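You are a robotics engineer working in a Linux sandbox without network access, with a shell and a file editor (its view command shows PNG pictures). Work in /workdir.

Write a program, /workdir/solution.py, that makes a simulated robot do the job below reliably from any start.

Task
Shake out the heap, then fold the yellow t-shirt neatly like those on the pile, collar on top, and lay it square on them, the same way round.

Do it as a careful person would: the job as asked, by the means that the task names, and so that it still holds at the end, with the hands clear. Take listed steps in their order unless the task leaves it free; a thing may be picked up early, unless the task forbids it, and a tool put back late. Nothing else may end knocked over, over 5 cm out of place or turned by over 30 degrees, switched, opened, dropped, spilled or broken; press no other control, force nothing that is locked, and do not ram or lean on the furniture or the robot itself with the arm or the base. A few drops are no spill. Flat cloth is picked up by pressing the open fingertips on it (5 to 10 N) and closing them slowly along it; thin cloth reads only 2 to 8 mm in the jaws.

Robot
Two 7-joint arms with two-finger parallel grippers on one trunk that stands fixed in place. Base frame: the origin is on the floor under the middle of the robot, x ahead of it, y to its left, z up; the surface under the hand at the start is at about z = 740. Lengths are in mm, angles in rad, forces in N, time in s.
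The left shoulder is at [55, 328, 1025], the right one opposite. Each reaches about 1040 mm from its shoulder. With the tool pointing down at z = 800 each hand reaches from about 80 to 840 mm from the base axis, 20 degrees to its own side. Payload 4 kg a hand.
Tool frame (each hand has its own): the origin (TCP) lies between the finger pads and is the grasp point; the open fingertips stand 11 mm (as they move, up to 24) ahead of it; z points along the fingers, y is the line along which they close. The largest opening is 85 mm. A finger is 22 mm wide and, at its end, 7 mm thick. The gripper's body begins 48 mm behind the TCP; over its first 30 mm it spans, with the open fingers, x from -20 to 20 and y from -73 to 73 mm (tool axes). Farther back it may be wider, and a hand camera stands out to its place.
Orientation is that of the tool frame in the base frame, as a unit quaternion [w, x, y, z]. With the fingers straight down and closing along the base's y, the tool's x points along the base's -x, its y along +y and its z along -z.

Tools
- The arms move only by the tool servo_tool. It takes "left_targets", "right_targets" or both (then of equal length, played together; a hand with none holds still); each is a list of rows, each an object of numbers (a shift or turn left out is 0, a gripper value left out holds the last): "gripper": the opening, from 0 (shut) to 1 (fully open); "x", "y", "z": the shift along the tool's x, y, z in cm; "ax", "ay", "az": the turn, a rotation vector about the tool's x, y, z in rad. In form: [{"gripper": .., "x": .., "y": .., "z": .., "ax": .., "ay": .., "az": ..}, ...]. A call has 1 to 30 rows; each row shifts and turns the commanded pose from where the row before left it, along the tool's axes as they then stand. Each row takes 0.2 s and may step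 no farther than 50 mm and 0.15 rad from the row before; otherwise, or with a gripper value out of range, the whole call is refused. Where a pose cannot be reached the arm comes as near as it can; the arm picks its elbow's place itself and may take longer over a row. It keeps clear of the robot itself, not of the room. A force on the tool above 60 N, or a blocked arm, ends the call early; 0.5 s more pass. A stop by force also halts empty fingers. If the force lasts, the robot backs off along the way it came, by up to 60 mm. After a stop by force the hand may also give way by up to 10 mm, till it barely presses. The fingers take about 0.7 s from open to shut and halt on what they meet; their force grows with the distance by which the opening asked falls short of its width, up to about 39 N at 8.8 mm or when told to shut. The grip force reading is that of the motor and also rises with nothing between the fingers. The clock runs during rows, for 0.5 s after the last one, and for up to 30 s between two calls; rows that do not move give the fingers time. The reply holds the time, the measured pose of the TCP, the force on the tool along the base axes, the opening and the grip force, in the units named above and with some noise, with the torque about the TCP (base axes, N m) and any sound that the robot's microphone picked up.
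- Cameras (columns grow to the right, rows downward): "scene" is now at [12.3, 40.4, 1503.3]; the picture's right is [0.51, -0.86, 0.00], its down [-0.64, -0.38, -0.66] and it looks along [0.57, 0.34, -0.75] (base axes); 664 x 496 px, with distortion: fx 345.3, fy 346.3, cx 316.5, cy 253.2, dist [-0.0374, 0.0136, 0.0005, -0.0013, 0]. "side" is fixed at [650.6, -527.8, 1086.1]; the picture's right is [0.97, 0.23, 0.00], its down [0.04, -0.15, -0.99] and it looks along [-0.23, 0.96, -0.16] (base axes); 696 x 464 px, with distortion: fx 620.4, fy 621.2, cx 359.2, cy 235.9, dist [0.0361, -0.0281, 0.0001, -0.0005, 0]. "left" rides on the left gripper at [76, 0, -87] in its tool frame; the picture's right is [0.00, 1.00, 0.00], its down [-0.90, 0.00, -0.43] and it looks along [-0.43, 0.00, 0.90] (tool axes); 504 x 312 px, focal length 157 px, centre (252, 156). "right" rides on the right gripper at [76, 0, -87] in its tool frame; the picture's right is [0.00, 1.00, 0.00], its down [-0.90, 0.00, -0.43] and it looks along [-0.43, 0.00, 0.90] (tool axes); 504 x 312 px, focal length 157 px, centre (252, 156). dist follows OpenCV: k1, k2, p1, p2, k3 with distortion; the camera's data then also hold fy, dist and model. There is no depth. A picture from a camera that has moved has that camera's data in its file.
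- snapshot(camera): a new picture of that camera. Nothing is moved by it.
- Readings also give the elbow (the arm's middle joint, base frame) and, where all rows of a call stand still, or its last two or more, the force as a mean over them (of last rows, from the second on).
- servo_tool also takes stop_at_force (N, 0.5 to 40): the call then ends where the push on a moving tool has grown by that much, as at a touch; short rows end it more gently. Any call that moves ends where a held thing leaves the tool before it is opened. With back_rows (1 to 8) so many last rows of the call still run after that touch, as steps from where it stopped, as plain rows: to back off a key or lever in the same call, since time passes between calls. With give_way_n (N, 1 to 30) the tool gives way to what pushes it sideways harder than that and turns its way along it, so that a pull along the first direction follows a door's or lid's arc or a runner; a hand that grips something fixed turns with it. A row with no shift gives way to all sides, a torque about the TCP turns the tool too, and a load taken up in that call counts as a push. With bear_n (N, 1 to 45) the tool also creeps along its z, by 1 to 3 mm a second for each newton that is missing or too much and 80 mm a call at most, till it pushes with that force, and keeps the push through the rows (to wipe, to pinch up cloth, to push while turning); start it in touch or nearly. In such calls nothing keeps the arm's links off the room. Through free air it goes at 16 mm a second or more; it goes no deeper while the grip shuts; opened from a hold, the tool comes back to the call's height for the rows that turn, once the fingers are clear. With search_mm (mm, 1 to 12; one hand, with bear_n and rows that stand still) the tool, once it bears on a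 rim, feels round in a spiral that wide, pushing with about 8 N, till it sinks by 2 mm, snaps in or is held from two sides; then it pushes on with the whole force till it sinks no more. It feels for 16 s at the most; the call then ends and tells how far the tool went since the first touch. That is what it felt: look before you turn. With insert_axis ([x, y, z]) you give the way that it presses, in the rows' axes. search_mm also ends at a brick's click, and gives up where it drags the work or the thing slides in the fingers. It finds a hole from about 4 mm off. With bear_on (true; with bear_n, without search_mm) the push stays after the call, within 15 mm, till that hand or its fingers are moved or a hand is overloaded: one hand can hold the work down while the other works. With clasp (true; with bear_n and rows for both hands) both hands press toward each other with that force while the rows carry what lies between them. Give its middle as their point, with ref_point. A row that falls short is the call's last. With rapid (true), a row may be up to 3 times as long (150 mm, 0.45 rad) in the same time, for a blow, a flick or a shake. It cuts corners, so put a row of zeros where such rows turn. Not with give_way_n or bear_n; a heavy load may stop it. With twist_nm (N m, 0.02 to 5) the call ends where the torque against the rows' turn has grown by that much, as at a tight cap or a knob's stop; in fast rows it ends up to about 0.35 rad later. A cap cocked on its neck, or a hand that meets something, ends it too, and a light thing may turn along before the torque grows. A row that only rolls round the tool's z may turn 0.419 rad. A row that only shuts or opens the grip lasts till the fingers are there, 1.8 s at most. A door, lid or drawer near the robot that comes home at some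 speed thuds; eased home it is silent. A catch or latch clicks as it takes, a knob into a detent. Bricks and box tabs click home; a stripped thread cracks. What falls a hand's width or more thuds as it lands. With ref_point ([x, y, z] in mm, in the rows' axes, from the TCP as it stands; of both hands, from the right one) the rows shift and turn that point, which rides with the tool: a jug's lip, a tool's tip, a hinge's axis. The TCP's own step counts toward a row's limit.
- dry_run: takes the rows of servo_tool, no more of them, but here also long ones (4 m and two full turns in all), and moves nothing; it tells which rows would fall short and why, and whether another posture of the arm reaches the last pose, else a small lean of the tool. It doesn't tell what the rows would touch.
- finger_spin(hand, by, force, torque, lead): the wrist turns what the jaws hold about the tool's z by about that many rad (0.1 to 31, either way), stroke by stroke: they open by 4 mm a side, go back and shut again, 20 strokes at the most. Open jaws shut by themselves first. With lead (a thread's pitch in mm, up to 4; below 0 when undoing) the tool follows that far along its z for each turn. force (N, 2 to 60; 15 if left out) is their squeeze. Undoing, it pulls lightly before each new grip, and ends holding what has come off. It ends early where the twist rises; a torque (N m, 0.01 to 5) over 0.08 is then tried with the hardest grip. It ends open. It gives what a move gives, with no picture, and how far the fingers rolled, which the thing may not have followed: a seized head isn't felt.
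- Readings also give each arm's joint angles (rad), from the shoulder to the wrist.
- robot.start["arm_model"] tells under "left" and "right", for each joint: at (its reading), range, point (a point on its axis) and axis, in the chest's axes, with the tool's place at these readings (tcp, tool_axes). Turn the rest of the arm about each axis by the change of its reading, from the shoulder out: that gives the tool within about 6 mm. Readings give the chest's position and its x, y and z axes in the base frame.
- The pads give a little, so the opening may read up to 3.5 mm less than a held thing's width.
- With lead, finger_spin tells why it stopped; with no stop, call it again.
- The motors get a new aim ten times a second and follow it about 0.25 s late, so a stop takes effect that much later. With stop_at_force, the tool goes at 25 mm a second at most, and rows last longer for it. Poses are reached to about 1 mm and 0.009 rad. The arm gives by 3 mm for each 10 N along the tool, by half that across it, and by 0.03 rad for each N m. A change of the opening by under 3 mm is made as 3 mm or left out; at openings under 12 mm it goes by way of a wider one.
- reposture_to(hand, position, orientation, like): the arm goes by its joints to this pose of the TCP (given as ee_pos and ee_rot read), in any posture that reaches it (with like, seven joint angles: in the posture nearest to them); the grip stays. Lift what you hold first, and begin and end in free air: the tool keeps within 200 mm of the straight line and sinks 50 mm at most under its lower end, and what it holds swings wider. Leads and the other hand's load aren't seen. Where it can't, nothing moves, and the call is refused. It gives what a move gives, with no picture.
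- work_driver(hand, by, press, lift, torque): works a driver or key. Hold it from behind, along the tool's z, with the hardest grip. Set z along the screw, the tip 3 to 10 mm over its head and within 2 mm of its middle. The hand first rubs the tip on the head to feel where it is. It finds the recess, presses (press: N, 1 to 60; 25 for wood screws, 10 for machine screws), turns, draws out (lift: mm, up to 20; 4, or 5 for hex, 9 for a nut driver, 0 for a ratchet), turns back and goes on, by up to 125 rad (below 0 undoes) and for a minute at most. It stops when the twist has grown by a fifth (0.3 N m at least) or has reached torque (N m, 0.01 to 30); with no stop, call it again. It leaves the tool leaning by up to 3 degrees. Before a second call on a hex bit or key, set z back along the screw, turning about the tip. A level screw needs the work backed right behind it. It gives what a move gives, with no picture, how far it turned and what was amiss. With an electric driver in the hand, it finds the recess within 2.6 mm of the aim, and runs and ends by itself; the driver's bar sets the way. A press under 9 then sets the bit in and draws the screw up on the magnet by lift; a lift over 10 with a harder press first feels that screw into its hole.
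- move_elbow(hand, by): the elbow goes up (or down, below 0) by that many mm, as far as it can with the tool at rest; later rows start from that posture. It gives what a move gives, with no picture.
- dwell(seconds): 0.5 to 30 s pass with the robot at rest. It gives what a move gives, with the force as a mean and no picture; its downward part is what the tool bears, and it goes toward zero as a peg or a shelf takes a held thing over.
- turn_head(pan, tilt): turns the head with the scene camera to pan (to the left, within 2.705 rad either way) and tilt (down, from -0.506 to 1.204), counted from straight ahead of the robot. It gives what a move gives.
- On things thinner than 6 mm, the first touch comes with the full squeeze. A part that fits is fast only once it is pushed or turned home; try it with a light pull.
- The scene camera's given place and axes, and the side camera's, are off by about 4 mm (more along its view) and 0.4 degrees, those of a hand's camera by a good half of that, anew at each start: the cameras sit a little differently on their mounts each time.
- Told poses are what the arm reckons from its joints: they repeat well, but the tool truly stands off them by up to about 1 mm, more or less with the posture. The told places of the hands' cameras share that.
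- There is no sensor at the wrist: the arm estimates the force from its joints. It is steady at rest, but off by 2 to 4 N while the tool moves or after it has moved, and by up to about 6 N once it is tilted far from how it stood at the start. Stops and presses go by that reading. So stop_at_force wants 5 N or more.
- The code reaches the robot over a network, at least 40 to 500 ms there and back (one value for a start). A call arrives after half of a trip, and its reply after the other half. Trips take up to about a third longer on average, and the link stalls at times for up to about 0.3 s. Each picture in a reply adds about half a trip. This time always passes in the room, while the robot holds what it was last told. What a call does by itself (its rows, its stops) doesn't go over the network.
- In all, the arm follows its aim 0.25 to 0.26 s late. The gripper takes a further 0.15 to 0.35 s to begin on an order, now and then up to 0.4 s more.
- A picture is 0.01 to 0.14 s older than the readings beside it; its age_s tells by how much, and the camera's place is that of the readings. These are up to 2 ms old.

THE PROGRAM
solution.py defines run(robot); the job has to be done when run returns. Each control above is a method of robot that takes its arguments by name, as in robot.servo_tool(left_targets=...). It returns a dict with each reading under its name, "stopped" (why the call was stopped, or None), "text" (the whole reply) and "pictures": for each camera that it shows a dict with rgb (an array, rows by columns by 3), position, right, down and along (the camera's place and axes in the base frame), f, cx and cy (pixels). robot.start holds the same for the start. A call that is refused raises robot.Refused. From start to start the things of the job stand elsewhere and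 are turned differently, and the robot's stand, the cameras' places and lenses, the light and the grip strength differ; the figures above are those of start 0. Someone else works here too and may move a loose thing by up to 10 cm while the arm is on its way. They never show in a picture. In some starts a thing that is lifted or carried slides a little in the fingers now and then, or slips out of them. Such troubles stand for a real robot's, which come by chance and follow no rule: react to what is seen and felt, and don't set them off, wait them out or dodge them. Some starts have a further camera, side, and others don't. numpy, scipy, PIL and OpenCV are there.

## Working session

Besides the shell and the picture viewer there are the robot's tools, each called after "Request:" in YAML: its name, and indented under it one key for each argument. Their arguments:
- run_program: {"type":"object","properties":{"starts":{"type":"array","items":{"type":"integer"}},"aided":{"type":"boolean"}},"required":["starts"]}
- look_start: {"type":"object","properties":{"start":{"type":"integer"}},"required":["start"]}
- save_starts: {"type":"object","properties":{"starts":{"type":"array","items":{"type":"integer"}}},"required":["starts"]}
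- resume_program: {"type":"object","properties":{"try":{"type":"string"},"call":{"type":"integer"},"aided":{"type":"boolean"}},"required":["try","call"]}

Start 0 reads:
time_s: 0.0
left_ee_pos: [307.5, 342.3, 1004.2]
left_ee_rot: [0.0, 0.0, 1.0, 0.0]
left_wrist_force: [0.0, 0.0, 0.0]
left_wrist_torque: [0.0, 0.0, 0.0]
left_opening: 85.1
left_finger_force: 0.0
left_joint angles: [-1.944, -0.703, -1.049, 2.066, -0.599, 1.491, -2.068]
left_elbow: [153.1, 69.1, 1342.1]
right_ee_pos: [375.9, 12.2, 1024.1]
right_ee_rot: [0.0, 0.0, 1.0, 0.0]
right_wrist_force: [0.0, 0.0, 0.0]
right_wrist_torque: [0.0, 0.0, 0.0]
right_opening: 85.1
right_finger_force: 0.0
right_joint angles: [0.82, 0.394, -0.003, 1.433, 0.002, 1.314, 2.318]
right_elbow: [174.0, -216.0, 1413.1]
chest position: [0.0, -0.1, 1024.7]
chest axes: [[1.0, 0.0, 0.0], [0.0, 1.0, 0.0], [0.0, 0.0, 1.0]]
head pan, tilt: [0.536, 0.843]
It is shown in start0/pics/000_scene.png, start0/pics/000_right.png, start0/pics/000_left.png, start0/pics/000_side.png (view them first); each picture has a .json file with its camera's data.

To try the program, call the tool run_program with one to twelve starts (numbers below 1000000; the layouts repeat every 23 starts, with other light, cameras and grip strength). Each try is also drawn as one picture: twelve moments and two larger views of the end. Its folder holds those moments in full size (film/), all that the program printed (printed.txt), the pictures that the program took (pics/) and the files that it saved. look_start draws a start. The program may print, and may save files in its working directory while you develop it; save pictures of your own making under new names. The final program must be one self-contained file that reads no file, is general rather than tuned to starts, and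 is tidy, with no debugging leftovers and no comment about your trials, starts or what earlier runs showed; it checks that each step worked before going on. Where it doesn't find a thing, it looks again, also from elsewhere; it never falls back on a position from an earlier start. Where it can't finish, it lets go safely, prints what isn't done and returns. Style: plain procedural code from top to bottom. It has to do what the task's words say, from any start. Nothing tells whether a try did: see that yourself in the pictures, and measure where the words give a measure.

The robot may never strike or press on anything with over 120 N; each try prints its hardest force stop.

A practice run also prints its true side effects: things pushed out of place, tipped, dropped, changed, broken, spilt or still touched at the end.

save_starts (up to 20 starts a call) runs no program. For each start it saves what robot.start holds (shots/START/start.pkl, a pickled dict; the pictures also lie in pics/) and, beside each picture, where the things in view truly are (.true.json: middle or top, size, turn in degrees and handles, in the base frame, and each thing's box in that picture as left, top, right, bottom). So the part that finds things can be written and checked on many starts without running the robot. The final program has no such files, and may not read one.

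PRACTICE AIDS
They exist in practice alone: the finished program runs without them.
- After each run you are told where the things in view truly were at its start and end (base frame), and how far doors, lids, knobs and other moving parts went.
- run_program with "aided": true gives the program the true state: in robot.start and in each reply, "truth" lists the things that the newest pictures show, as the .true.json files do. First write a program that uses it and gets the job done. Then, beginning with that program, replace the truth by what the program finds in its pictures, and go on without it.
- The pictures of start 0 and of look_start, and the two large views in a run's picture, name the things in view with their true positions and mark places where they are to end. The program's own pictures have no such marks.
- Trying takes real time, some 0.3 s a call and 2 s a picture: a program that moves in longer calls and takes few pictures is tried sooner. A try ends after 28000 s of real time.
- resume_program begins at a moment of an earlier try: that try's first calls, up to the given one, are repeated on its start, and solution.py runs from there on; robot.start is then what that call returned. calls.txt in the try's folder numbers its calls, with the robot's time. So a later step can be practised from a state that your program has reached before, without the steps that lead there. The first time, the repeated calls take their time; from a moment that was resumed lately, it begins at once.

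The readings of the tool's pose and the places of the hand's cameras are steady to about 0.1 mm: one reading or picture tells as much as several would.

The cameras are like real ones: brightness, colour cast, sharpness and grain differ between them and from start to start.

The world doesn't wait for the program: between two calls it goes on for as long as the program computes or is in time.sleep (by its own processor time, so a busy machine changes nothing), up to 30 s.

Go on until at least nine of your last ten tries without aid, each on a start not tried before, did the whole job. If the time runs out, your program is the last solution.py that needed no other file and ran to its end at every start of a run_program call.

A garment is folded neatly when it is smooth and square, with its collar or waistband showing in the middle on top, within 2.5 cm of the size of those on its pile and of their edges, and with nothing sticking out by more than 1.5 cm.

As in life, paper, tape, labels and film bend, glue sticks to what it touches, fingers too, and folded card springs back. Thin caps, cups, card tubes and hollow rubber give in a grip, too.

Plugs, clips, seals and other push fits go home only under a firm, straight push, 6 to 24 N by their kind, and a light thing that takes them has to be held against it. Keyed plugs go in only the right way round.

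```bash
cd /workdir; ls -laR . | head -50; cat start0/pics/*.json; nproc; free -g; python3 -V; pip list 2>/dev/null
```

```text
.:
total 16
drwxr-xr-x  4 agent agent 4096 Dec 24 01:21 .
drwxr-xr-x 22 root  root  4096 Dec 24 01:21 ..
drwxr-xr-x  2 agent agent 4096 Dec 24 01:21 pics
drwxr-xr-x  3 agent agent 4096 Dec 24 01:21 start0

./pics:
total 8
drwxr-xr-x 2 agent agent 4096 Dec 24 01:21 .
drwxr-xr-x 4 agent agent 4096 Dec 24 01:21 ..

./start0:
total 12
drwxr-xr-x 3 agent agent 4096 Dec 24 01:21 .
drwxr-xr-x 4 agent agent 4096 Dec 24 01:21 ..
drwxr-xr-x 2 agent agent 4096 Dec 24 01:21 pics

./start0/pics:
total 1156
drwxr-xr-x 2 agent agent   4096 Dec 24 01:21 .
drwxr-xr-x 3 agent agent   4096 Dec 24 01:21 ..
-rw-r--r-- 1 agent agent    191 Jan  1  1970 000_left.json
-rw-r--r-- 1 agent agent 215792 Jan  1  1970 000_left.png
-rw-r--r-- 1 agent agent    192 Jan  1  1970 000_right.json
-rw-r--r-- 1 agent agent 219204 Jan  1  1970 000_right.png
-rw-r--r-- 1 agent agent    271 Jan  1  1970 000_scene.json
-rw-r--r-- 1 agent agent 370753 Jan  1  1970 000_scene.png
-rw-r--r-- 1 agent agent    273 Jan  1  1970 000_side.json
-rw-r--r-- 1 agent agent 345828 Jan  1  1970 000_side.png
{"position": [232.2, 341.2, 1091.5], "right": [0.0002, 1.0, 0.0016], "down": [0.902, -0.0009, 0.4317], "along": [0.4317, 0.0014, -0.902], "f": 157.2, "cx": 252.0, "cy": 156.0, "age_s": 0.044}{"position": [300.4, 11.9, 1110.9], "right": [0.0008, 1.0, 0.0013], "down": [0.9023, -0.0014, 0.4311], "along": [0.4311, 0.0009, -0.9023], "f": 157.2, "cx": 252.0, "cy": 156.0, "age_s": 0.036}{"position": [12.3, 40.4, 1503.3], "right": [0.5099, -0.8603, 0.0], "down": [-0.6426, -0.3808, -0.6649], "along": [0.5719, 0.339, -0.747], "f": 345.3, "cx": 316.5, "cy": 253.2, "fy": 346.3, "dist": [-0.0374, 0.0136, 0.0005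, -0.0013, 0], "model": "radial", "age_s": 0.024}{"position": [650.6, -527.8, 1086.1], "right": [0.9727, 0.232, 0.0], "down": [0.0365, -0.1531, -0.9875], "along": [-0.2291, 0.9606, -0.1574], "f": 620.4, "cx": 359.2, "cy": 235.9, "fy": 621.2, "dist": [0.0361, -0.0281, 0.0001, -0.0005, 0], "model": "radial", "age_s": 0.04}2
               total        used        free      shared  buff/cache   available
Mem:               3           0           3           0           0           3
Swap:              0           0           0
Python 3.13.15
```

View /workdir/start0/pics/000_scene.png

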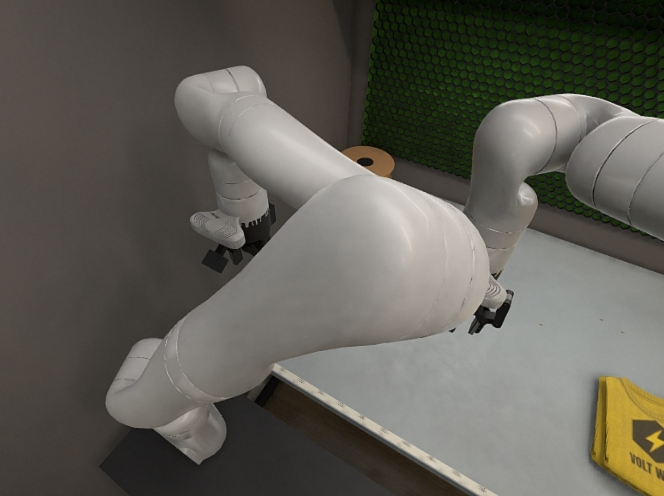

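View /workdir/start0/pics/000_right.png

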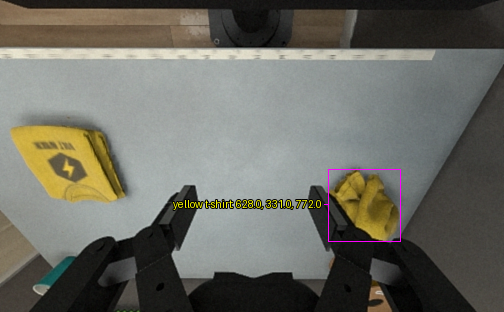

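View /workdir/start0/pics/000_left.png

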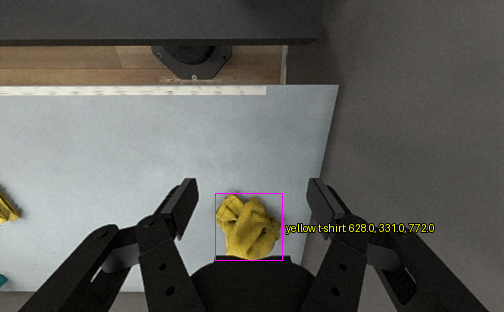

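View /workdir/start0/pics/000_side.png

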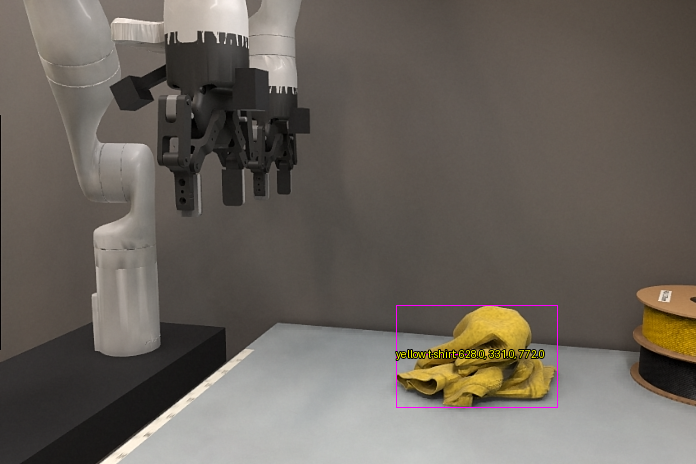

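Request:
save_starts:
  starts: [0,1,2,3,4,5,6,7,8,9,10,11]

```text
shots/0: start.pkl, pics/000_scene.true.json, pics/000_right.true.json, pics/000_left.true.json, pics/000_side.true.json
shots/1: start.pkl, pics/000_scene.true.json, pics/000_right.true.json, pics/000_left.true.json, pics/000_side.true.json
shots/2: start.pkl, pics/000_scene.true.json, pics/000_right.true.json, pics/000_left.true.json, pics/000_side.true.json
shots/3: start.pkl, pics/000_scene.true.json, pics/000_right.true.json, pics/000_left.true.json, pics/000_side.true.json
shots/4: start.pkl, pics/000_scene.true.json, pics/000_right.true.json, pics/000_left.true.json, pics/000_side.true.json
shots/5: start.pkl, pics/000_scene.true.json, pics/000_right.true.json, pics/000_left.true.json, pics/000_side.true.json
shots/6: start.pkl, pics/000_scene.true.json, pics/000_right.true.json, pics/000_left.true.json, pics/000_side.true.json
shots/7: start.pkl, pics/000_scene.true.json, pics/000_right.true.json, pics/000_left.true.json, pics/000_side.true.json
shots/8: start.pkl, pics/000_scene.true.json, pics/000_right.true.json, pics/000_left.true.json, pics/000_side.true.json
shots/9: start.pkl, pics/000_scene.true.json, pics/000_right.true.json, pics/000_left.true.json, pics/000_side.true.json
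shots/10: start.pkl, pics/000_scene.true.json, pics/000_right.true.json, pics/000_left.true.json, pics/000_side.true.json
shots/11: start.pkl, pics/000_scene.true.json, pics/000_right.true.json, pics/000_left.true.json, pics/000_side.true.json
```

Request:
look_start:
  start: 1

```text
time_s: 0.0
left_ee_pos: [268.3, 373.4, 1033.9]
left_ee_rot: [0.0, 0.0, 1.0, 0.0]
left_wrist_force: [0.0, 0.0, 0.0]
left_wrist_torque: [0.0, 0.0, 0.0]
left_opening: 85.2
left_finger_force: 0.1
left_joint angles: [-1.557, -0.414, -0.864, 2.059, -0.316, 1.37, -2.34]
left_elbow: [49.9, 157.1, 1408.0]
right_ee_pos: [375.4, 23.7, 1108.3]
right_ee_rot: [0.0, 0.001, 1.0, -0.001]
right_wrist_force: [0.0, 0.0, 0.0]
right_wrist_torque: [0.0, 0.0, 0.0]
right_opening: 85.2
right_finger_force: 0.0
right_joint angles: [0.88, 0.387, 0.065, 1.171, -0.023, 1.583, 2.32]
right_elbow: [166.0, -209.9, 1414.1]
chest position: [-0.0, -0.1, 1024.9]
chest axes: [[1.0, 0.0, 0.0], [0.0, 1.0, 0.0], [0.0, 0.0, 1.0]]
head pan, tilt: [0.279, 0.874]
pictures: runs/002_start1/pics/000_scene.png, runs/002_start1/pics/000_right.png, runs/002_start1/pics/000_left.png, runs/002_start1/pics/000_side.png
```

Request:
save_starts:
  starts: [12,13,14,15,16,17,18,19,20,21,22]

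```text
shots/12: start.pkl, pics/000_scene.true.json, pics/000_right.true.json, pics/000_left.true.json, pics/000_side.true.json
shots/13: start.pkl, pics/000_scene.true.json, pics/000_right.true.json, pics/000_left.true.json, pics/000_side.true.json
shots/14: start.pkl, pics/000_scene.true.json, pics/000_right.true.json, pics/000_left.true.json, pics/000_side.true.json
shots/15: start.pkl, pics/000_scene.true.json, pics/000_right.true.json, pics/000_left.true.json, pics/000_side.true.json
shots/16: start.pkl, pics/000_scene.true.json, pics/000_right.true.json, pics/000_left.true.json, pics/000_side.true.json
shots/17: start.pkl, pics/000_scene.true.json, pics/000_right.true.json, pics/000_left.true.json, pics/000_side.true.json
shots/18: start.pkl, pics/000_scene.true.json, pics/000_right.true.json, pics/000_left.true.json, pics/000_side.true.json
shots/19: start.pkl, pics/000_scene.true.json, pics/000_right.true.json, pics/000_left.true.json, pics/000_side.true.json
shots/20: start.pkl, pics/000_scene.true.json, pics/000_right.true.json, pics/000_left.true.json, pics/000_side.true.json
shots/21: start.pkl, pics/000_scene.true.json, pics/000_right.true.json, pics/000_left.true.json, pics/000_side.true.json
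shots/22: start.pkl, pics/000_scene.true.json, pics/000_right.true.json, pics/000_left.true.json, pics/000_side.true.json
```

```bash
cd /workdir; ls shots/0 shots/0/pics; for f in shots/0/pics/*.true.json; do echo $f; cat $f; echo; done; python3 -c "
import pickle
s=pickle.load(open('shots/0/start.pkl','rb'))
for k,v in s.items():
    if k=='pictures':
        for c,p in v.items(): print(c,{a:(b.shape if a=='rgb' else b) for a,b in p.items()})
    else: print(k,v)
"; python3 -c "
import numpy, scipy, cv2, PIL; print(numpy.__version__, scipy.__version__, cv2.__version__, PIL.__version__)
import pkgutil; print([m.name for m in pkgutil.iter_modules() if 'site-packages' in str(m.module_finder)])"; which gcc g++ cc clang
```

```text
shots/0:
pics
start.pkl

shots/0/pics:
000_left.json
000_left.png
000_left.true.json
000_right.json
000_right.png
000_right.true.json
000_scene.json
000_scene.png
000_scene.true.json
000_side.json
000_side.png
000_side.true.json
shots/0/pics/000_left.true.json
{"time_s": 0.0, "things": [{"name": "yellow t-shirt", "centre": [628.0, 331.0, 772.0], "corners": [[508.0, 289.0, 748.0], [579.0, 234.0, 742.0], [731.0, 396.0, 743.0], [684.0, 429.0, 744.0]], "top_z": 851.0, "own_corners": [[628.0, 410.0, 741.0], [632.0, 337.0, 741.0], [527.0, 286.0, 741.0], [708.0, 382.0, 741.0]], "lies_open": 0.2, "neck": [601.0, 248.0, 745.0], "box": [215, 193, 282, 260]}]}
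shots/0/pics/000_right.true.json
{"time_s": 0.0, "things": [{"name": "yellow t-shirt", "centre": [628.0, 331.0, 772.0], "corners": [[508.0, 289.0, 748.0], [579.0, 234.0, 742.0], [731.0, 396.0, 743.0], [684.0, 429.0, 744.0]], "top_z": 851.0, "own_corners": [[628.0, 410.0, 741.0], [632.0, 337.0, 741.0], [527.0, 286.0, 741.0], [708.0, 382.0, 741.0]], "lies_open": 0.2, "neck": [601.0, 248.0, 745.0], "box": [328, 169, 400, 241]}]}
shots/0/pics/000_scene.true.json
{"time_s": 0.0, "things": [{"name": "yellow t-shirt", "centre": [628.0, 331.0, 772.0], "corners": [[508.0, 289.0, 748.0], [579.0, 234.0, 742.0], [731.0, 396.0, 743.0], [684.0, 429.0, 744.0]], "top_z": 851.0, "own_corners": [[628.0, 410.0, 741.0], [632.0, 337.0, 741.0], [527.0, 286.0, 741.0], [708.0, 382.0, 741.0]], "lies_open": 0.2, "neck": [601.0, 248.0, 745.0]}]}
shots/0/pics/000_side.true.json
{"time_s": 0.0, "things": [{"name": "yellow t-shirt", "centre": [628.0, 331.0, 772.0], "corners": [[508.0, 289.0, 748.0], [579.0, 234.0, 742.0], [731.0, 396.0, 743.0], [684.0, 429.0, 744.0]], "top_z": 851.0, "own_corners": [[628.0, 410.0, 741.0], [632.0, 337.0, 741.0], [527.0, 286.0, 741.0], [708.0, 382.0, 741.0]], "lies_open": 0.2, "neck": [601.0, 248.0, 745.0], "box": [396, 305, 557, 407]}]}
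stopped None
text time_s: 0.0
left_ee_pos: [307.5, 342.3, 1004.2]
left_ee_rot: [0.0, 0.0, 1.0, 0.0]
left_wrist_force: [0.0, 0.0, 0.0]
left_wrist_torque: [0.0, 0.0, 0.0]
left_opening: 85.1
left_finger_force: 0.0
left_joint angles: [-1.944, -0.703, -1.049, 2.066, -0.599, 1.491, -2.068]
left_elbow: [153.1, 69.1, 1342.1]
right_ee_pos: [375.9, 12.2, 1024.1]
right_ee_rot: [0.0, 0.0, 1.0, 0.0]
right_wrist_force: [0.0, 0.0, 0.0]
right_wrist_torque: [0.0, 0.0, 0.0]
right_opening: 85.1
right_finger_force: 0.0
right_joint angles: [0.82, 0.394, -0.003, 1.433, 0.002, 1.314, 2.318]
right_elbow: [174.0, -216.0, 1413.1]
chest position: [0.0, -0.1, 1024.7]
chest axes: [[1.0, 0.0, 0.0], [0.0, 1.0, 0.0], [0.0, 0.0, 1.0]]
head pan, tilt: [0.536, 0.843]
time_s 0.0
left_ee_pos [307.5, 342.3, 1004.2]
left_ee_rot [0.0, 0.0, 1.0, 0.0]
left_wrist_force [0.0, 0.0, 0.0]
left_wrist_torque [0.0, 0.0, 0.0]
left_opening 85.1
left_finger_force 0.0
left_joint angles [-1.944, -0.703, -1.049, 2.066, -0.599, 1.491, -2.068]
left_elbow [153.1, 69.1, 1342.1]
right_ee_pos [375.9, 12.2, 1024.1]
right_ee_rot [0.0, 0.0, 1.0, 0.0]
right_wrist_force [0.0, 0.0, 0.0]
right_wrist_torque [0.0, 0.0, 0.0]
right_opening 85.1
right_finger_force 0.0
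right_joint angles [0.82, 0.394, -0.003, 1.433, 0.002, 1.314, 2.318]
right_elbow [174.0, -216.0, 1413.1]
chest position [0.0, -0.1, 1024.7]
chest axes [[1.0, 0.0, 0.0], [0.0, 1.0, 0.0], [0.0, 0.0, 1.0]]
head pan, tilt [0.536, 0.843]
scene {'position': array([  12.3,   40.4, 1503.3]), 'right': array([ 0.5099, -0.8603,  0.    ]), 'down': array([-0.6426, -0.3808, -0.6649]), 'along': array([ 0.5719,  0.339 , -0.747 ]), 'f': 345.3, 'cx': 316.5, 'cy': 253.2, 'fy': 346.3, 'dist': array([-0.0374,  0.0136,  0.0005, -0.0013,  0.    ]), 'model': 'radial', 'age_s': 0.024, 'rgb': (496, 664, 3)}
right {'position': array([ 300.4,   11.9, 1110.9]), 'right': array([8.0e-04, 1.0e+00, 1.3e-03]), 'down': array([ 0.9023, -0.0014,  0.4311]), 'along': array([ 4.311e-01,  9.000e-04, -9.023e-01]), 'f': 157.2, 'cx': 252.0, 'cy': 156.0, 'age_s': 0.036, 'rgb': (312, 504, 3)}
left {'position': array([ 232.2,  341.2, 1091.5]), 'right': array([2.0e-04, 1.0e+00, 1.6e-03]), 'down': array([ 9.020e-01, -9.000e-04,  4.317e-01]), 'along': array([ 0.4317,  0.0014, -0.902 ]), 'f': 157.2, 'cx': 252.0, 'cy': 156.0, 'age_s': 0.044, 'rgb': (312, 504, 3)}
side {'position': array([ 650.6, -527.8, 1086.1]), 'right': array([0.9727, 0.232 , 0.    ]), 'down': array([ 0.0365, -0.1531, -0.9875]), 'along': array([-0.2291,  0.9606, -0.1574]), 'f': 620.4, 'cx': 359.2, 'cy': 235.9, 'fy': 621.2, 'dist': array([ 0.0361, -0.0281,  0.0001, -0.0005,  0.    ]), 'model': 'radial', 'age_s': 0.04, 'rgb': (464, 696, 3)}
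arm_model {'left': {'at': [-1.94447, -0.70372, -1.04912, 2.06612, -0.59812, 1.49086, -2.06839], 'range': [[-3.05433, 3.05433], [-2.19911, 2.19911], [-3.05433, 3.05433], [0.03491, 2.53073], [-3.05433, 3.05433], [-2.04204, 2.04204], [-3.05433, 3.05433]], 'point': [[60.0, 330.0, -128.4], [55.0, 328.0, 0.0], [98.8, 199.0, 160.4], [152.9, 69.5, 317.2], [256.6, 249.3, 297.3], [307.2, 342.0, 288.9], [307.5, 342.1, 121.5]], 'axis': [[0.0, 0.0, -1.0], [-0.931, -0.365, 0.0], [0.2362, -0.6024, 0.7624], [-0.7052, 0.4335, 0.561], [0.4759, 0.876, -0.0786], [-0.8787, 0.4773, -0.0003], [0.0008, 0.0008, -1.0]], 'slides': [False, False, False, False, False, False, False], 'tcp': [307.6, 342.2, -20.6], 'tool_axes': [[-1.0, 0.0001, -0.0008], [0.0001, 1.0, 0.0008], [0.0008, 0.0008, -1.0]]}, 'right': {'at': [0.81996, 0.39375, -0.00279, 1.43344, 0.00105, 1.31371, 2.31832], 'range': [[-3.05433, 3.05433], [-2.19911, 2.19911], [-3.05433, 3.05433], [0.03491, 2.53073], [-3.05433, 3.05433], [-2.04204, 2.04204], [-3.05433, 3.05433]], 'point': [[60.0, -330.0, -128.4], [63.9, -333.7, 0.0], [123.7, -279.0, 194.3], [174.1, -215.6, 388.6], [306.5, -63.5, 335.7], [376.1, 11.7, 308.8], [376.0, 11.9, 141.4]], 'axis': [[0.0, 0.0, 1.0], [-0.7312, 0.6822, 0.0], [-0.2618, -0.2805, -0.9235], [-0.7329, 0.6803, 0.0011], [-0.6579, -0.7091, 0.2537], [-0.7331, 0.6801, 0.0], [-0.0004, -0.0005, 1.0]], 'slides': [False, False, False, False, False, False, False], 'tcp': [376.1, 12.0, -0.7], 'tool_axes': [[-1.0, 0.0004, -0.0004], [0.0004, 1.0, 0.0005], [0.0004, 0.0005, -1.0]]}}
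2.3.5 1.16.1 4.12.0 12.3.0
['OpenGL', 'PIL', 'absl', 'etils', 'fsspec', 'glfw', 'importlib_resources', 'mujoco', 'numpy', 'scipy', 'typing_extensions', 'zipp']which: no gcc in (/usr/local/sbin:/usr/local/bin:/usr/sbin:/usr/bin:/sbin:/bin)
which: no g++ in (/usr/local/sbin:/usr/local/bin:/usr/sbin:/usr/bin:/sbin:/bin)
which: no cc in (/usr/local/sbin:/usr/local/bin:/usr/sbin:/usr/bin:/sbin:/bin)
which: no clang in (/usr/local/sbin:/usr/local/bin:/usr/sbin:/usr/bin:/sbin:/bin)
```

```bash
cd /workdir; mkdir -p dev; cat > dev/mont.py <<'E'
import pickle,numpy as np,cv2,json,sys
for cam in ['right','left','scene']:
  for part,rng in enumerate([range(0,12),range(12,23)]):
    ims=[]
    for i in rng:
        s=pickle.load(open(f'shots/{i}/start.pkl','rb'))
        im=s['pictures'][cam]['rgb'][:,:,::-1].copy()
        im=cv2.resize(im,(504,312 if cam!='scene' else 376))
        cv2.putText(im,str(i),(5,20),0,0.7,(0,0,255),2)
        ims.append(im)
    while len(ims)<12: ims.append(ims[0]*0)
    cv2.imwrite(f'dev/m_{cam}{part}.png',np.vstack([np.hstack(ims[i:i+3]) for i in range(0,12,3)]))
for i in range(23):
    s=pickle.load(open(f'shots/{i}/start.pkl','rb'))
    t=[]
    for c in s['pictures']:
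        t+=json.load(open(f'shots/{i}/pics/000_{c}.true.json'))['things']
    t={x['name']:x for x in t}
    print(i,list(s['pictures']),s['chest position'],s['left_ee_pos'],s['right_ee_pos'],s['left_joint angles'],s['right_joint angles'],[(x['name'],x['centre'],x['top_z']) for x in t.values()], s['pictures']['scene']['f'],s['pictures']['scene']['rgb'].shape)
E
python3 dev/mont.py
```

```text
0 ['scene', 'right', 'left', 'side'] [0.0, -0.1, 1024.7] [307.5, 342.3, 1004.2] [375.9, 12.2, 1024.1] [-1.944, -0.703, -1.049, 2.066, -0.599, 1.491, -2.068] [0.82, 0.394, -0.003, 1.433, 0.002, 1.314, 2.318] [('yellow t-shirt', [628.0, 331.0, 772.0], 851.0)] 345.3 (496, 664, 3)
1 ['scene', 'right', 'left', 'side'] [-0.0, -0.1, 1024.9] [268.3, 373.4, 1033.9] [375.4, 23.7, 1108.3] [-1.557, -0.414, -0.864, 2.059, -0.316, 1.37, -2.34] [0.88, 0.387, 0.065, 1.171, -0.023, 1.583, 2.32] [('yellow t-shirt', [614.0, 257.0, 772.0], 851.0)] 320.7 (496, 664, 3)
2 ['scene', 'right', 'left', 'side'] [-0.1, -0.1, 1024.9] [325.9, 435.4, 1023.3] [376.1, -12.4, 1030.7] [-2.267, -0.543, -1.244, 1.93, -0.518, 1.422, -1.984] [0.728, 0.353, -0.082, 1.477, 0.028, 1.314, 2.33] [('yellow t-shirt', [691.0, 346.0, 772.0], 851.0)] 318.3 (496, 664, 3)
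3 ['scene', 'right', 'left', 'side'] [-0.0, 0.1, 1024.8] [297.6, 350.2, 1088.8] [375.4, 18.0, 1060.3] [-1.248, -0.281, -0.826, 1.857, -0.208, 1.482, -2.681] [0.887, 0.384, 0.086, 1.33, -0.031, 1.428, 2.339] [('yellow t-shirt', [593.0, 250.0, 772.0], 851.0)] 324.7 (496, 664, 3)
4 ['scene', 'right', 'left', 'side'] [0.1, -0.1, 1024.8] [269.1, 372.0, 1031.8] [375.9, 18.8, 1106.8] [-1.658, -0.464, -0.895, 2.063, -0.361, 1.396, -2.262] [0.826, 0.38, -0.01, 1.187, 0.003, 1.574, 2.306] [('yellow t-shirt', [671.0, 347.0, 772.0], 851.0)] 279.0 (496, 664, 3)
5 ['scene', 'right', 'left', 'side'] [-0.2, -0.0, 1024.7] [314.3, 335.1, 1072.5] [452.9, 80.4, 1064.8] [-1.951, -0.716, -0.937, 1.871, -0.565, 1.721, -2.082] [0.817, 0.648, 0.028, 0.88, -0.017, 1.614, 2.349] [('yellow t-shirt', [621.0, 262.0, 772.0], 851.0)] 373.7 (496, 664, 3)
6 ['scene', 'right', 'left', 'side'] [-0.1, 0.3, 1024.7] [299.8, 348.5, 1003.7] [372.0, 57.1, 1018.9] [-1.737, -0.464, -1.11, 2.08, -0.429, 1.306, -2.349] [0.883, 0.471, -0.012, 1.33, 0.005, 1.34, 2.246] [('yellow t-shirt', [676.0, 380.0, 772.0], 851.0)] 364.7 (496, 664, 3)
7 ['scene', 'right', 'left', 'side'] [0.1, -0.0, 1024.8] [287.1, 359.2, 1053.5] [454.2, 71.0, 1026.6] [-1.613, -0.442, -0.932, 1.974, -0.353, 1.45, -2.368] [0.819, 0.632, 0.058, 1.026, -0.035, 1.484, 2.372] [('yellow t-shirt', [614.0, 305.0, 772.0], 851.0)] 290.0 (496, 664, 3)
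8 ['scene', 'right', 'left', 'side'] [0.0, -0.0, 1025.1] [386.1, 382.3, 1045.5] [374.9, 21.5, 1022.9] [-2.197, -0.525, -1.408, 1.766, -0.522, 1.482, -2.278] [0.834, 0.41, -0.005, 1.412, 0.002, 1.319, 2.304] [('yellow t-shirt', [659.0, 254.0, 772.0], 851.0)] 295.0 (496, 664, 3)
9 ['scene', 'right', 'left', 'side'] [-0.0, 0.1, 1024.9] [432.0, 539.7, 1065.6] [374.0, 39.9, 1034.2] [-0.079, 0.305, 0.609, 1.477, -0.176, 1.414, -2.449] [0.866, 0.435, 0.002, 1.339, -0.002, 1.37, 2.279] [('yellow t-shirt', [585.0, 441.0, 772.0], 851.0)] 322.2 (496, 664, 3)
10 ['scene', 'right', 'left', 'side'] [0.1, -0.1, 1024.7] [319.8, 330.5, 1064.2] [376.2, -6.6, 1015.7] [-1.702, -0.48, -1.079, 1.88, -0.415, 1.51, -2.436] [0.785, 0.37, -0.012, 1.497, 0.005, 1.274, 2.342] [('yellow t-shirt', [658.0, 287.0, 772.0], 851.0)] 319.2 (496, 664, 3)
11 ['scene', 'right', 'left', 'side'] [0.1, -0.0, 1024.8] [377.3, 390.9, 1026.1] [376.1, 2.3, 1061.8] [-2.276, -0.709, -1.255, 1.833, -0.668, 1.569, -2.028] [0.808, 0.36, 0.002, 1.363, -0.002, 1.419, 2.335] [('yellow t-shirt', [680.0, 273.0, 772.0], 851.0)] 284.2 (496, 664, 3)
12 ['scene', 'right', 'left', 'side'] [-0.1, 0.2, 1024.8] [255.4, 382.4, 1056.4] [374.3, 36.9, 1023.9] [-1.599, -0.457, -0.778, 2.018, -0.318, 1.468, -2.234] [0.904, 0.433, 0.07, 1.372, -0.03, 1.337, 2.307] [('yellow t-shirt', [613.0, 267.0, 772.0], 851.0)] 280.9 (496, 664, 3)
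13 ['scene', 'right', 'left', 'side'] [-0.0, -0.1, 1024.7] [236.8, 292.5, 1037.3] [375.8, 19.1, 1081.8] [-1.375, -0.641, -0.744, 2.108, -0.415, 1.538, -2.388] [0.833, 0.382, 0.0, 1.264, 0.0, 1.494, 2.309] [('yellow t-shirt', [617.0, 309.0, 772.0], 851.0)] 289.9 (496, 664, 3)
14 ['scene', 'right', 'left', 'side'] [0.2, -0.1, 1024.8] [402.7, 480.3, 1112.6] [375.6, 20.0, 1020.9] [0.23, 0.164, 0.785, 1.508, -0.115, 1.518, -2.585] [0.831, 0.408, -0.003, 1.421, 0.002, 1.312, 2.307] [('yellow t-shirt', [606.0, 396.0, 772.0], 851.0)] 315.5 (496, 664, 3)
15 ['scene', 'right', 'left', 'side'] [-0.1, 0.1, 1024.8] [288.4, 357.9, 1006.7] [376.6, 11.6, 1013.6] [-1.794, -0.531, -1.035, 2.096, -0.463, 1.36, -2.211] [0.815, 0.4, -0.009, 1.457, 0.005, 1.283, 2.316] [('yellow t-shirt', [594.0, 282.0, 772.0], 851.0)] 344.6 (496, 664, 3)
16 ['scene', 'right', 'left', 'side'] [0.0, 0.1, 1024.9] [307.5, 447.5, 1100.6] [454.4, 71.0, 1025.7] [-1.897, -0.244, -1.115, 1.745, -0.22, 1.506, -2.335] [0.819, 0.634, 0.058, 1.03, -0.033, 1.48, 2.372] [('yellow t-shirt', [533.0, 343.0, 772.0], 851.0)] 355.3 (496, 664, 3)
17 ['scene', 'right', 'left', 'side'] [-0.1, -0.1, 1024.7] [275.7, 369.1, 1066.1] [374.0, 38.0, 1088.4] [-2.005, -0.712, -0.827, 1.958, -0.506, 1.693, -1.894] [0.855, 0.415, -0.009, 1.194, 0.003, 1.534, 2.278] [('yellow t-shirt', [570.0, 289.0, 772.0], 851.0)] 359.6 (496, 664, 3)
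18 ['scene', 'right', 'left', 'side'] [-0.1, 0.1, 1024.7] [255.0, 382.6, 1079.2] [376.1, 14.3, 1075.6] [-1.599, -0.464, -0.747, 1.951, -0.311, 1.543, -2.225] [0.827, 0.379, 0.003, 1.29, -0.002, 1.475, 2.318] [('yellow t-shirt', [625.0, 264.0, 772.0], 851.0)] 313.1 (496, 664, 3)
19 ['scene', 'right', 'left', 'side'] [0.2, -0.1, 1024.9] [273.7, 369.1, 1072.4] [375.9, 28.2, 1018.9] [-1.658, -0.483, -0.85, 1.943, -0.356, 1.536, -2.26] [0.848, 0.422, 0.005, 1.407, -0.003, 1.309, 2.3] [('yellow t-shirt', [548.0, 364.0, 772.0], 851.0)] 361.6 (496, 664, 3)
20 ['scene', 'right', 'left', 'side'] [-0.1, -0.0, 1024.8] [286.2, 359.8, 1069.1] [374.7, 41.7, 1086.0] [-1.611, -0.447, -0.902, 1.932, -0.349, 1.504, -2.358] [0.862, 0.422, -0.007, 1.19, 0.003, 1.527, 2.272] [('yellow t-shirt', [602.0, 265.0, 772.0], 851.0)] 373.1 (496, 664, 3)
21 ['scene', 'right', 'left', 'side'] [-0.1, -0.1, 1024.6] [228.8, 298.2, 1008.4] [373.9, 44.3, 982.5] [-1.246, -0.562, -0.75, 2.203, -0.377, 1.388, -2.491] [0.876, 0.475, 0.009, 1.442, -0.005, 1.223, 2.276] [('yellow t-shirt', [590.0, 288.0, 772.0], 851.0)] 323.9 (496, 664, 3)
22 ['scene', 'right', 'left', 'side'] [0.0, -0.1, 1024.8] [284.2, 361.3, 1104.5] [454.0, 72.5, 1030.3] [-1.604, -0.452, -0.848, 1.831, -0.335, 1.616, -2.351] [0.822, 0.634, 0.059, 1.012, -0.037, 1.496, 2.372] [('yellow t-shirt', [579.0, 327.0, 772.0], 851.0)] 320.6 (496, 664, 3)
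```

View /workdir/dev/m_right0.png

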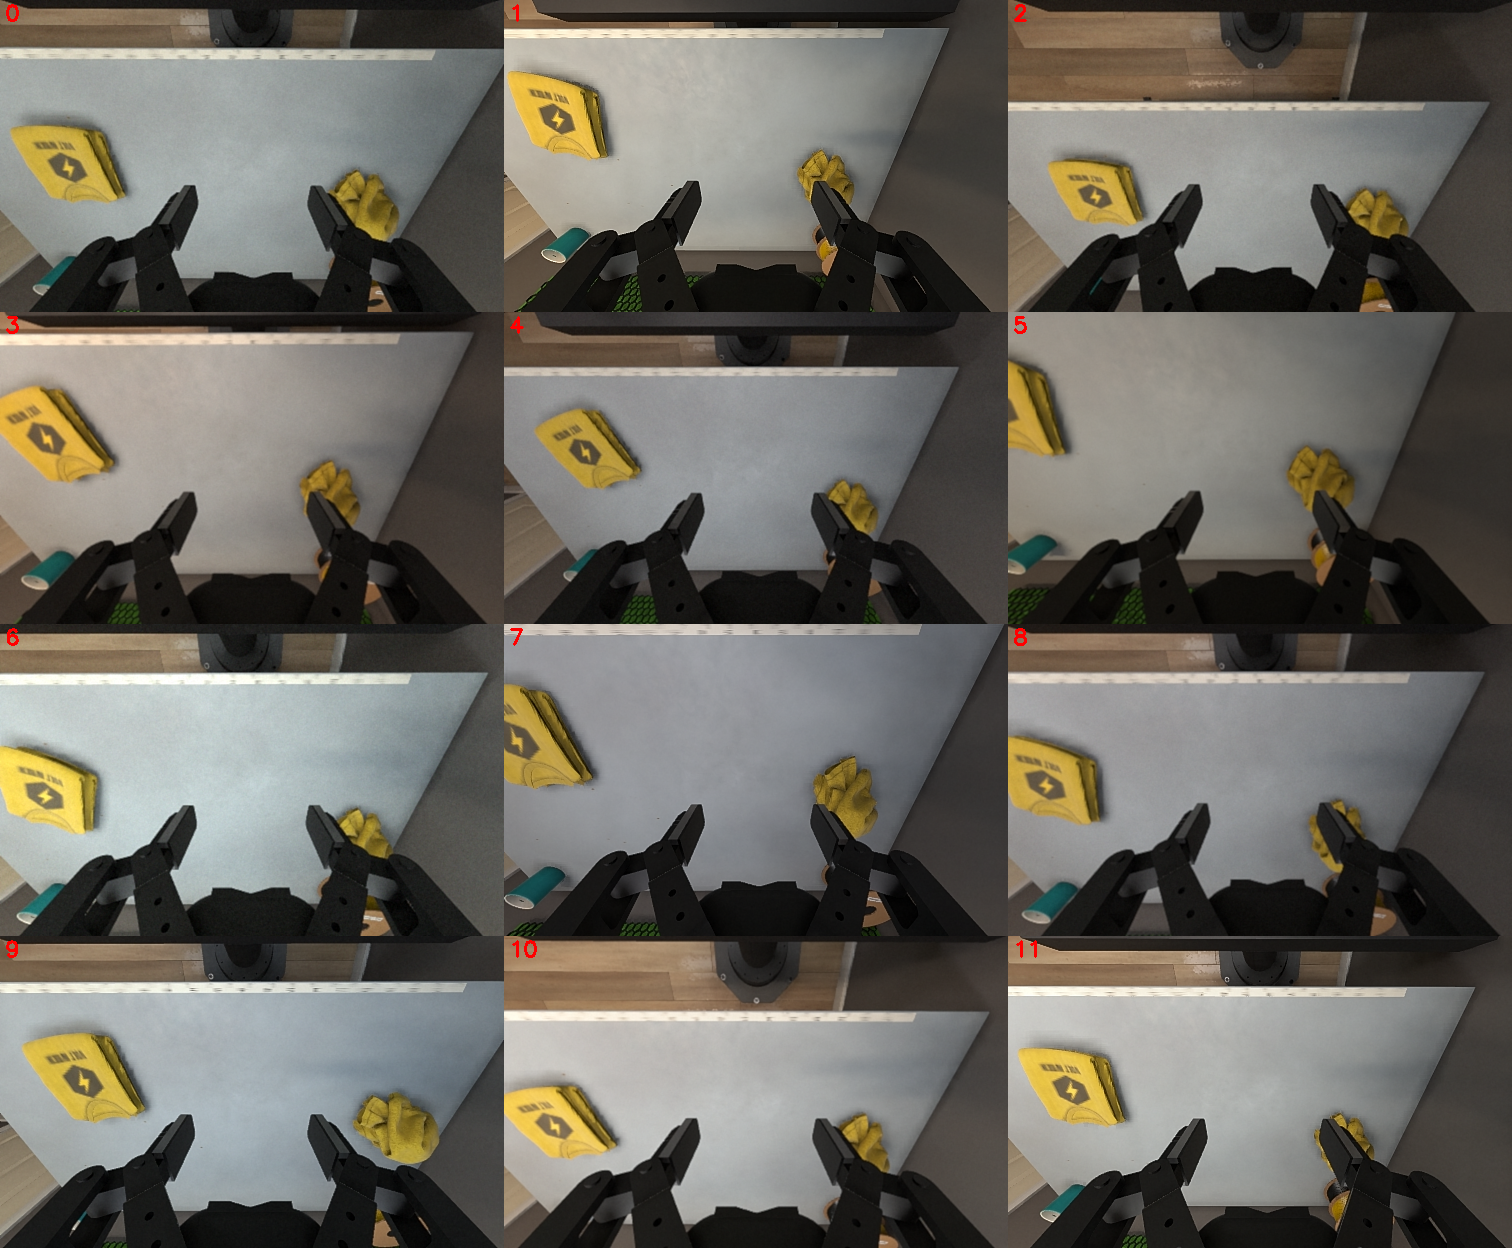

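View /workdir/dev/m_scene0.png

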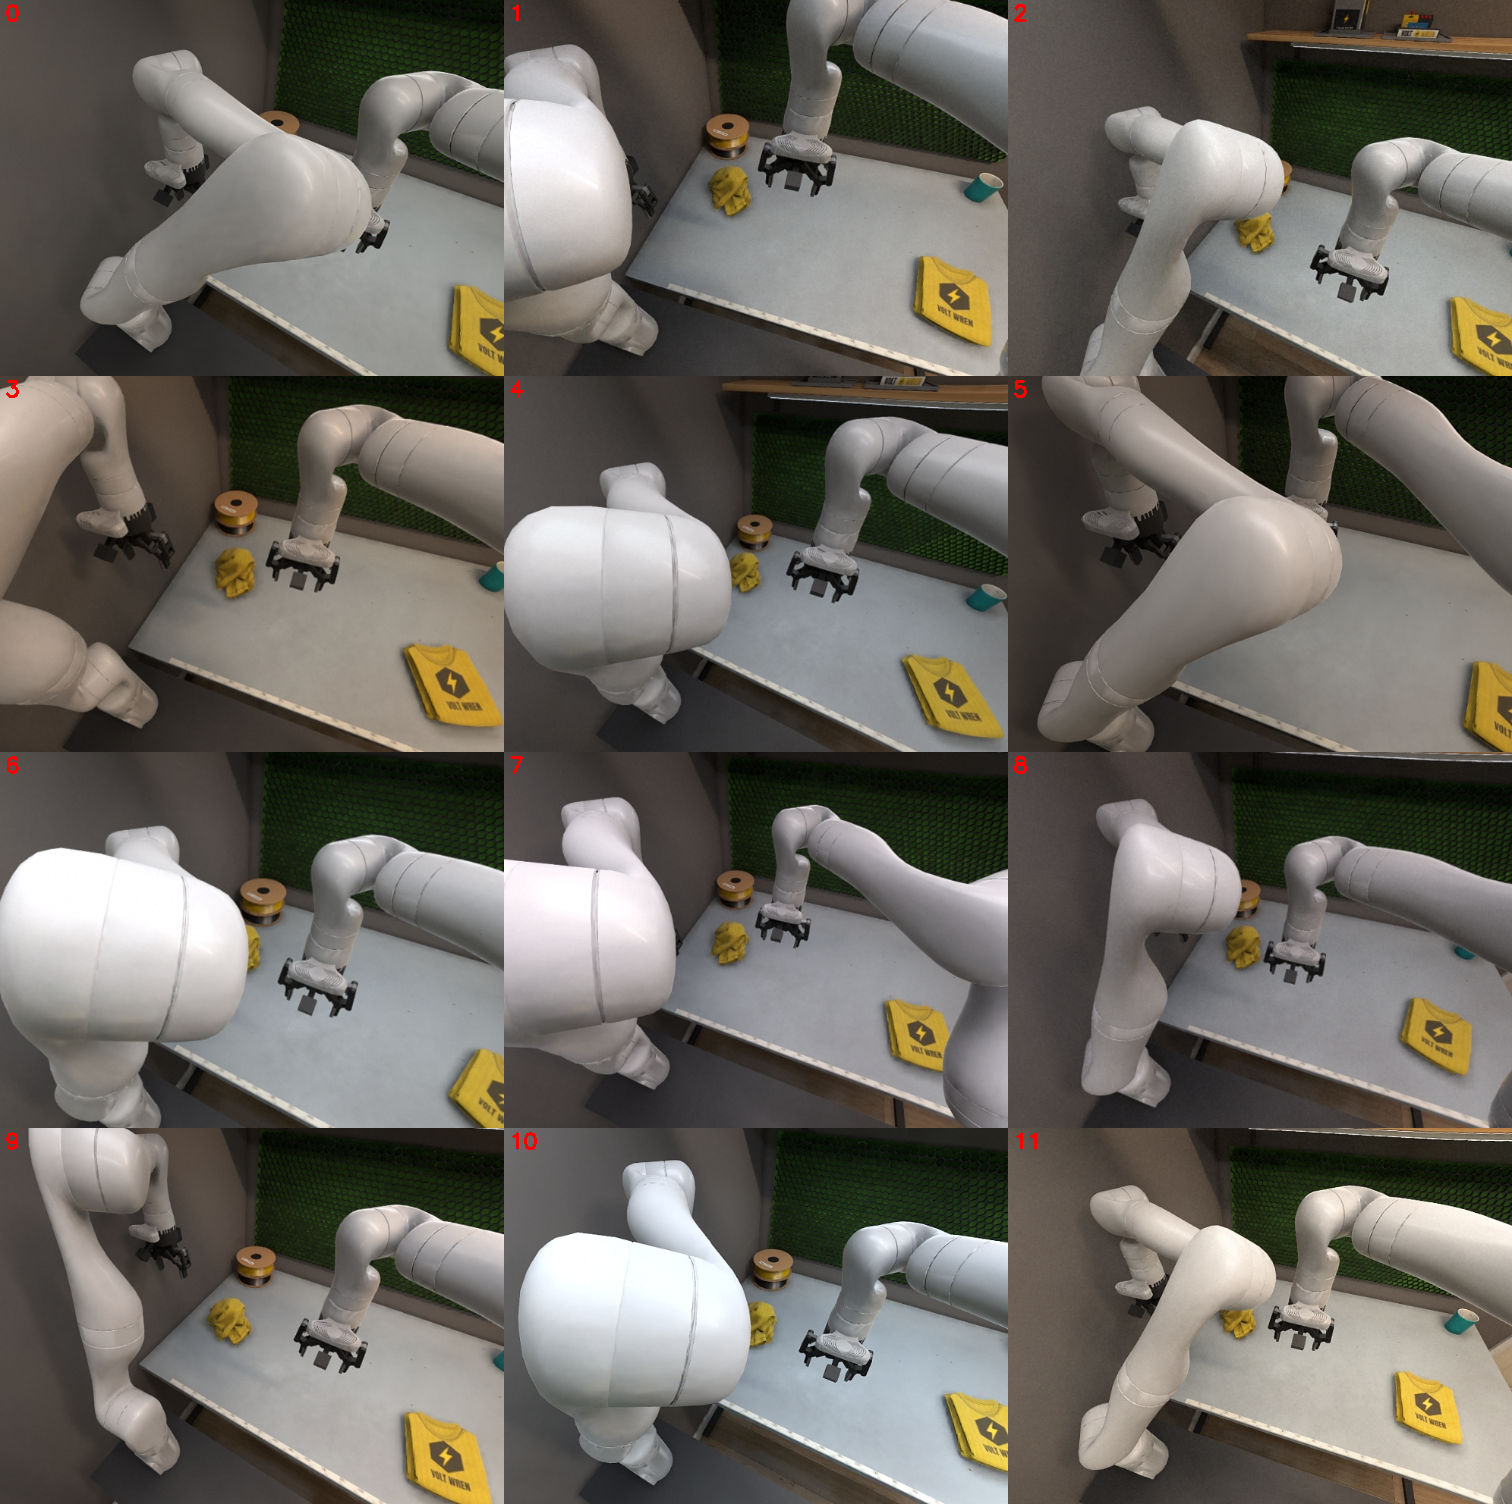

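```bash
cd /workdir; cat > dev/util.py <<'E'
import pickle,numpy as np,cv2,json,sys
def project(p,P):
    P=np.asarray(P,float)-np.asarray(p['position'])
    z=P@np.asarray(p['along']); z=np.where(z<1,1e-3,z)
    x=P@np.asarray(p['right'])/z; y=P@np.asarray(p['down'])/z
    if p.get('dist') is not None:
        k1,k2,p1,p2,k3=p['dist']; r=np.minimum(x*x+y*y,4)
        s=1+k1*r+k2*r*r+k3*r**3
        x,y=x*s+2*p1*x*y+p2*(r+2*x*x),y*s+p1*(r+2*y*y)+2*p2*x*y
    return np.stack([p['f']*x+p['cx'],p.get('fy',p['f'])*y+p['cy']],-1)
def top(p,z=740,x0=100,x1=1100,y0=-900,y1=700,s=2):
    X,Y=np.meshgrid(np.arange(x1,x0,-s),np.arange(y1,y0,-s),indexing='ij')
    uv=project(p,np.stack([X,Y,X*0+z],-1)).astype(np.float32)
    return cv2.remap(p['rgb'],uv[...,0],uv[...,1],cv2.INTER_CUBIC)
def grid(im,x0=100,x1=1100,y0=-900,y1=700,s=2,step=100):
    im=im.copy()
    for x in range(int(np.ceil(x0/step))*step,x1+1,step):
        for y in range(int(np.ceil(y0/step))*step,y1+1,step):
            cv2.drawMarker(im,(int((y1-y)/s),int((x1-x)/s)),(255,0,0),0,5,1)
        cv2.putText(im,str(x),(0,int((x1-x)/s)+4),0,0.35,(255,0,0))
    for y in range(int(np.ceil(y0/step))*step,y1+1,step):
        cv2.putText(im,str(y),(int((y1-y)/s)-12,im.shape[0]-3),0,0.35,(255,0,0))
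    return im
def load(f):
    p=json.load(open(f.replace('.png','.json'))); p['rgb']=cv2.imread(f)[:,:,::-1].copy(); return p
def save(f,im): cv2.imwrite(f,np.ascontiguousarray(im[:,:,::-1]) if im.ndim==3 else im)
def tile(ims,n):
    h=max(i.shape[0] for i in ims); w=max(i.shape[1] for i in ims)
    ims=[np.pad(i,((0,h-i.shape[0]),(0,w-i.shape[1]),(0,0))) for i in ims]
    while len(ims)%n: ims.append(ims[0]*0)
    return np.vstack([np.hstack(ims[i:i+n]) for i in range(0,len(ims),n)])
E
cat > dev/t1.py <<'E'
from util import *
ims=[]
for i,c in [(1,'scene'),(11,'scene'),(1,'right'),(2,'right')]:
    s=pickle.load(open(f'../shots/{i}/start.pkl','rb'))
    ims.append(grid(top(s['pictures'][c])))
save('o.png',tile(ims,2))
for i in range(23):
    t=json.load(open(f'../shots/{i}/pics/000_left.true.json'))['things'][0]
    c=np.array(t['centre']); n=np.array(t['neck'])-c
    a=np.arctan2(n[1],n[0]); R=np.array([[np.cos(a),np.sin(a)],[-np.sin(a),np.cos(a)]])
    print(i,round(np.degrees(a)),np.round((np.array(t['own_corners'])-c)[:,:2]@R.T).tolist())
E
cd dev; python3 t1.py
```

```text
0 -108 [[-75.0, -24.0], [-7.0, 2.0], [74.0, -82.0], [-73.0, 60.0]]
1 -113 [[-75.0, -25.0], [-7.0, 1.0], [74.0, -83.0], [-72.0, 60.0]]
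2 -103 [[-75.0, -24.0], [-8.0, 2.0], [73.0, -82.0], [-73.0, 61.0]]
3 -121 [[-75.0, -24.0], [-7.0, 2.0], [74.0, -82.0], [-72.0, 60.0]]
4 -107 [[-75.0, -25.0], [-7.0, 2.0], [74.0, -82.0], [-72.0, 60.0]]
5 -102 [[-74.0, -26.0], [-7.0, 1.0], [75.0, -82.0], [-73.0, 59.0]]
6 -114 [[-75.0, -25.0], [-7.0, 1.0], [73.0, -83.0], [-72.0, 60.0]]
7 -128 [[-75.0, -24.0], [-8.0, 2.0], [73.0, -82.0], [-73.0, 60.0]]
8 -122 [[-75.0, -25.0], [-7.0, 2.0], [74.0, -83.0], [-72.0, 61.0]]
9 -86 [[-76.0, -26.0], [-8.0, 2.0], [73.0, -82.0], [-74.0, 59.0]]
10 -126 [[-75.0, -26.0], [-7.0, 1.0], [74.0, -82.0], [-73.0, 59.0]]
11 -112 [[-75.0, -26.0], [-7.0, 1.0], [74.0, -82.0], [-73.0, 60.0]]
12 -99 [[-75.0, -26.0], [-7.0, 1.0], [74.0, -82.0], [-74.0, 59.0]]
13 -92 [[-75.0, -26.0], [-8.0, 2.0], [74.0, -83.0], [-73.0, 60.0]]
14 -97 [[-75.0, -26.0], [-7.0, 1.0], [74.0, -82.0], [-73.0, 59.0]]
15 -111 [[-75.0, -25.0], [-7.0, 2.0], [73.0, -82.0], [-73.0, 60.0]]
16 -114 [[-75.0, -25.0], [-7.0, 1.0], [75.0, -82.0], [-73.0, 59.0]]
17 -130 [[-75.0, -25.0], [-8.0, 1.0], [73.0, -82.0], [-74.0, 59.0]]
18 -93 [[-76.0, -25.0], [-7.0, 2.0], [74.0, -83.0], [-73.0, 60.0]]
19 -103 [[-76.0, -24.0], [-8.0, 2.0], [72.0, -83.0], [-73.0, 61.0]]
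20 -83 [[-75.0, -26.0], [-7.0, 2.0], [74.0, -83.0], [-73.0, 60.0]]
21 -122 [[-75.0, -25.0], [-7.0, 2.0], [75.0, -82.0], [-72.0, 60.0]]
22 -125 [[-75.0, -26.0], [-8.0, 1.0], [74.0, -83.0], [-73.0, 59.0]]
```

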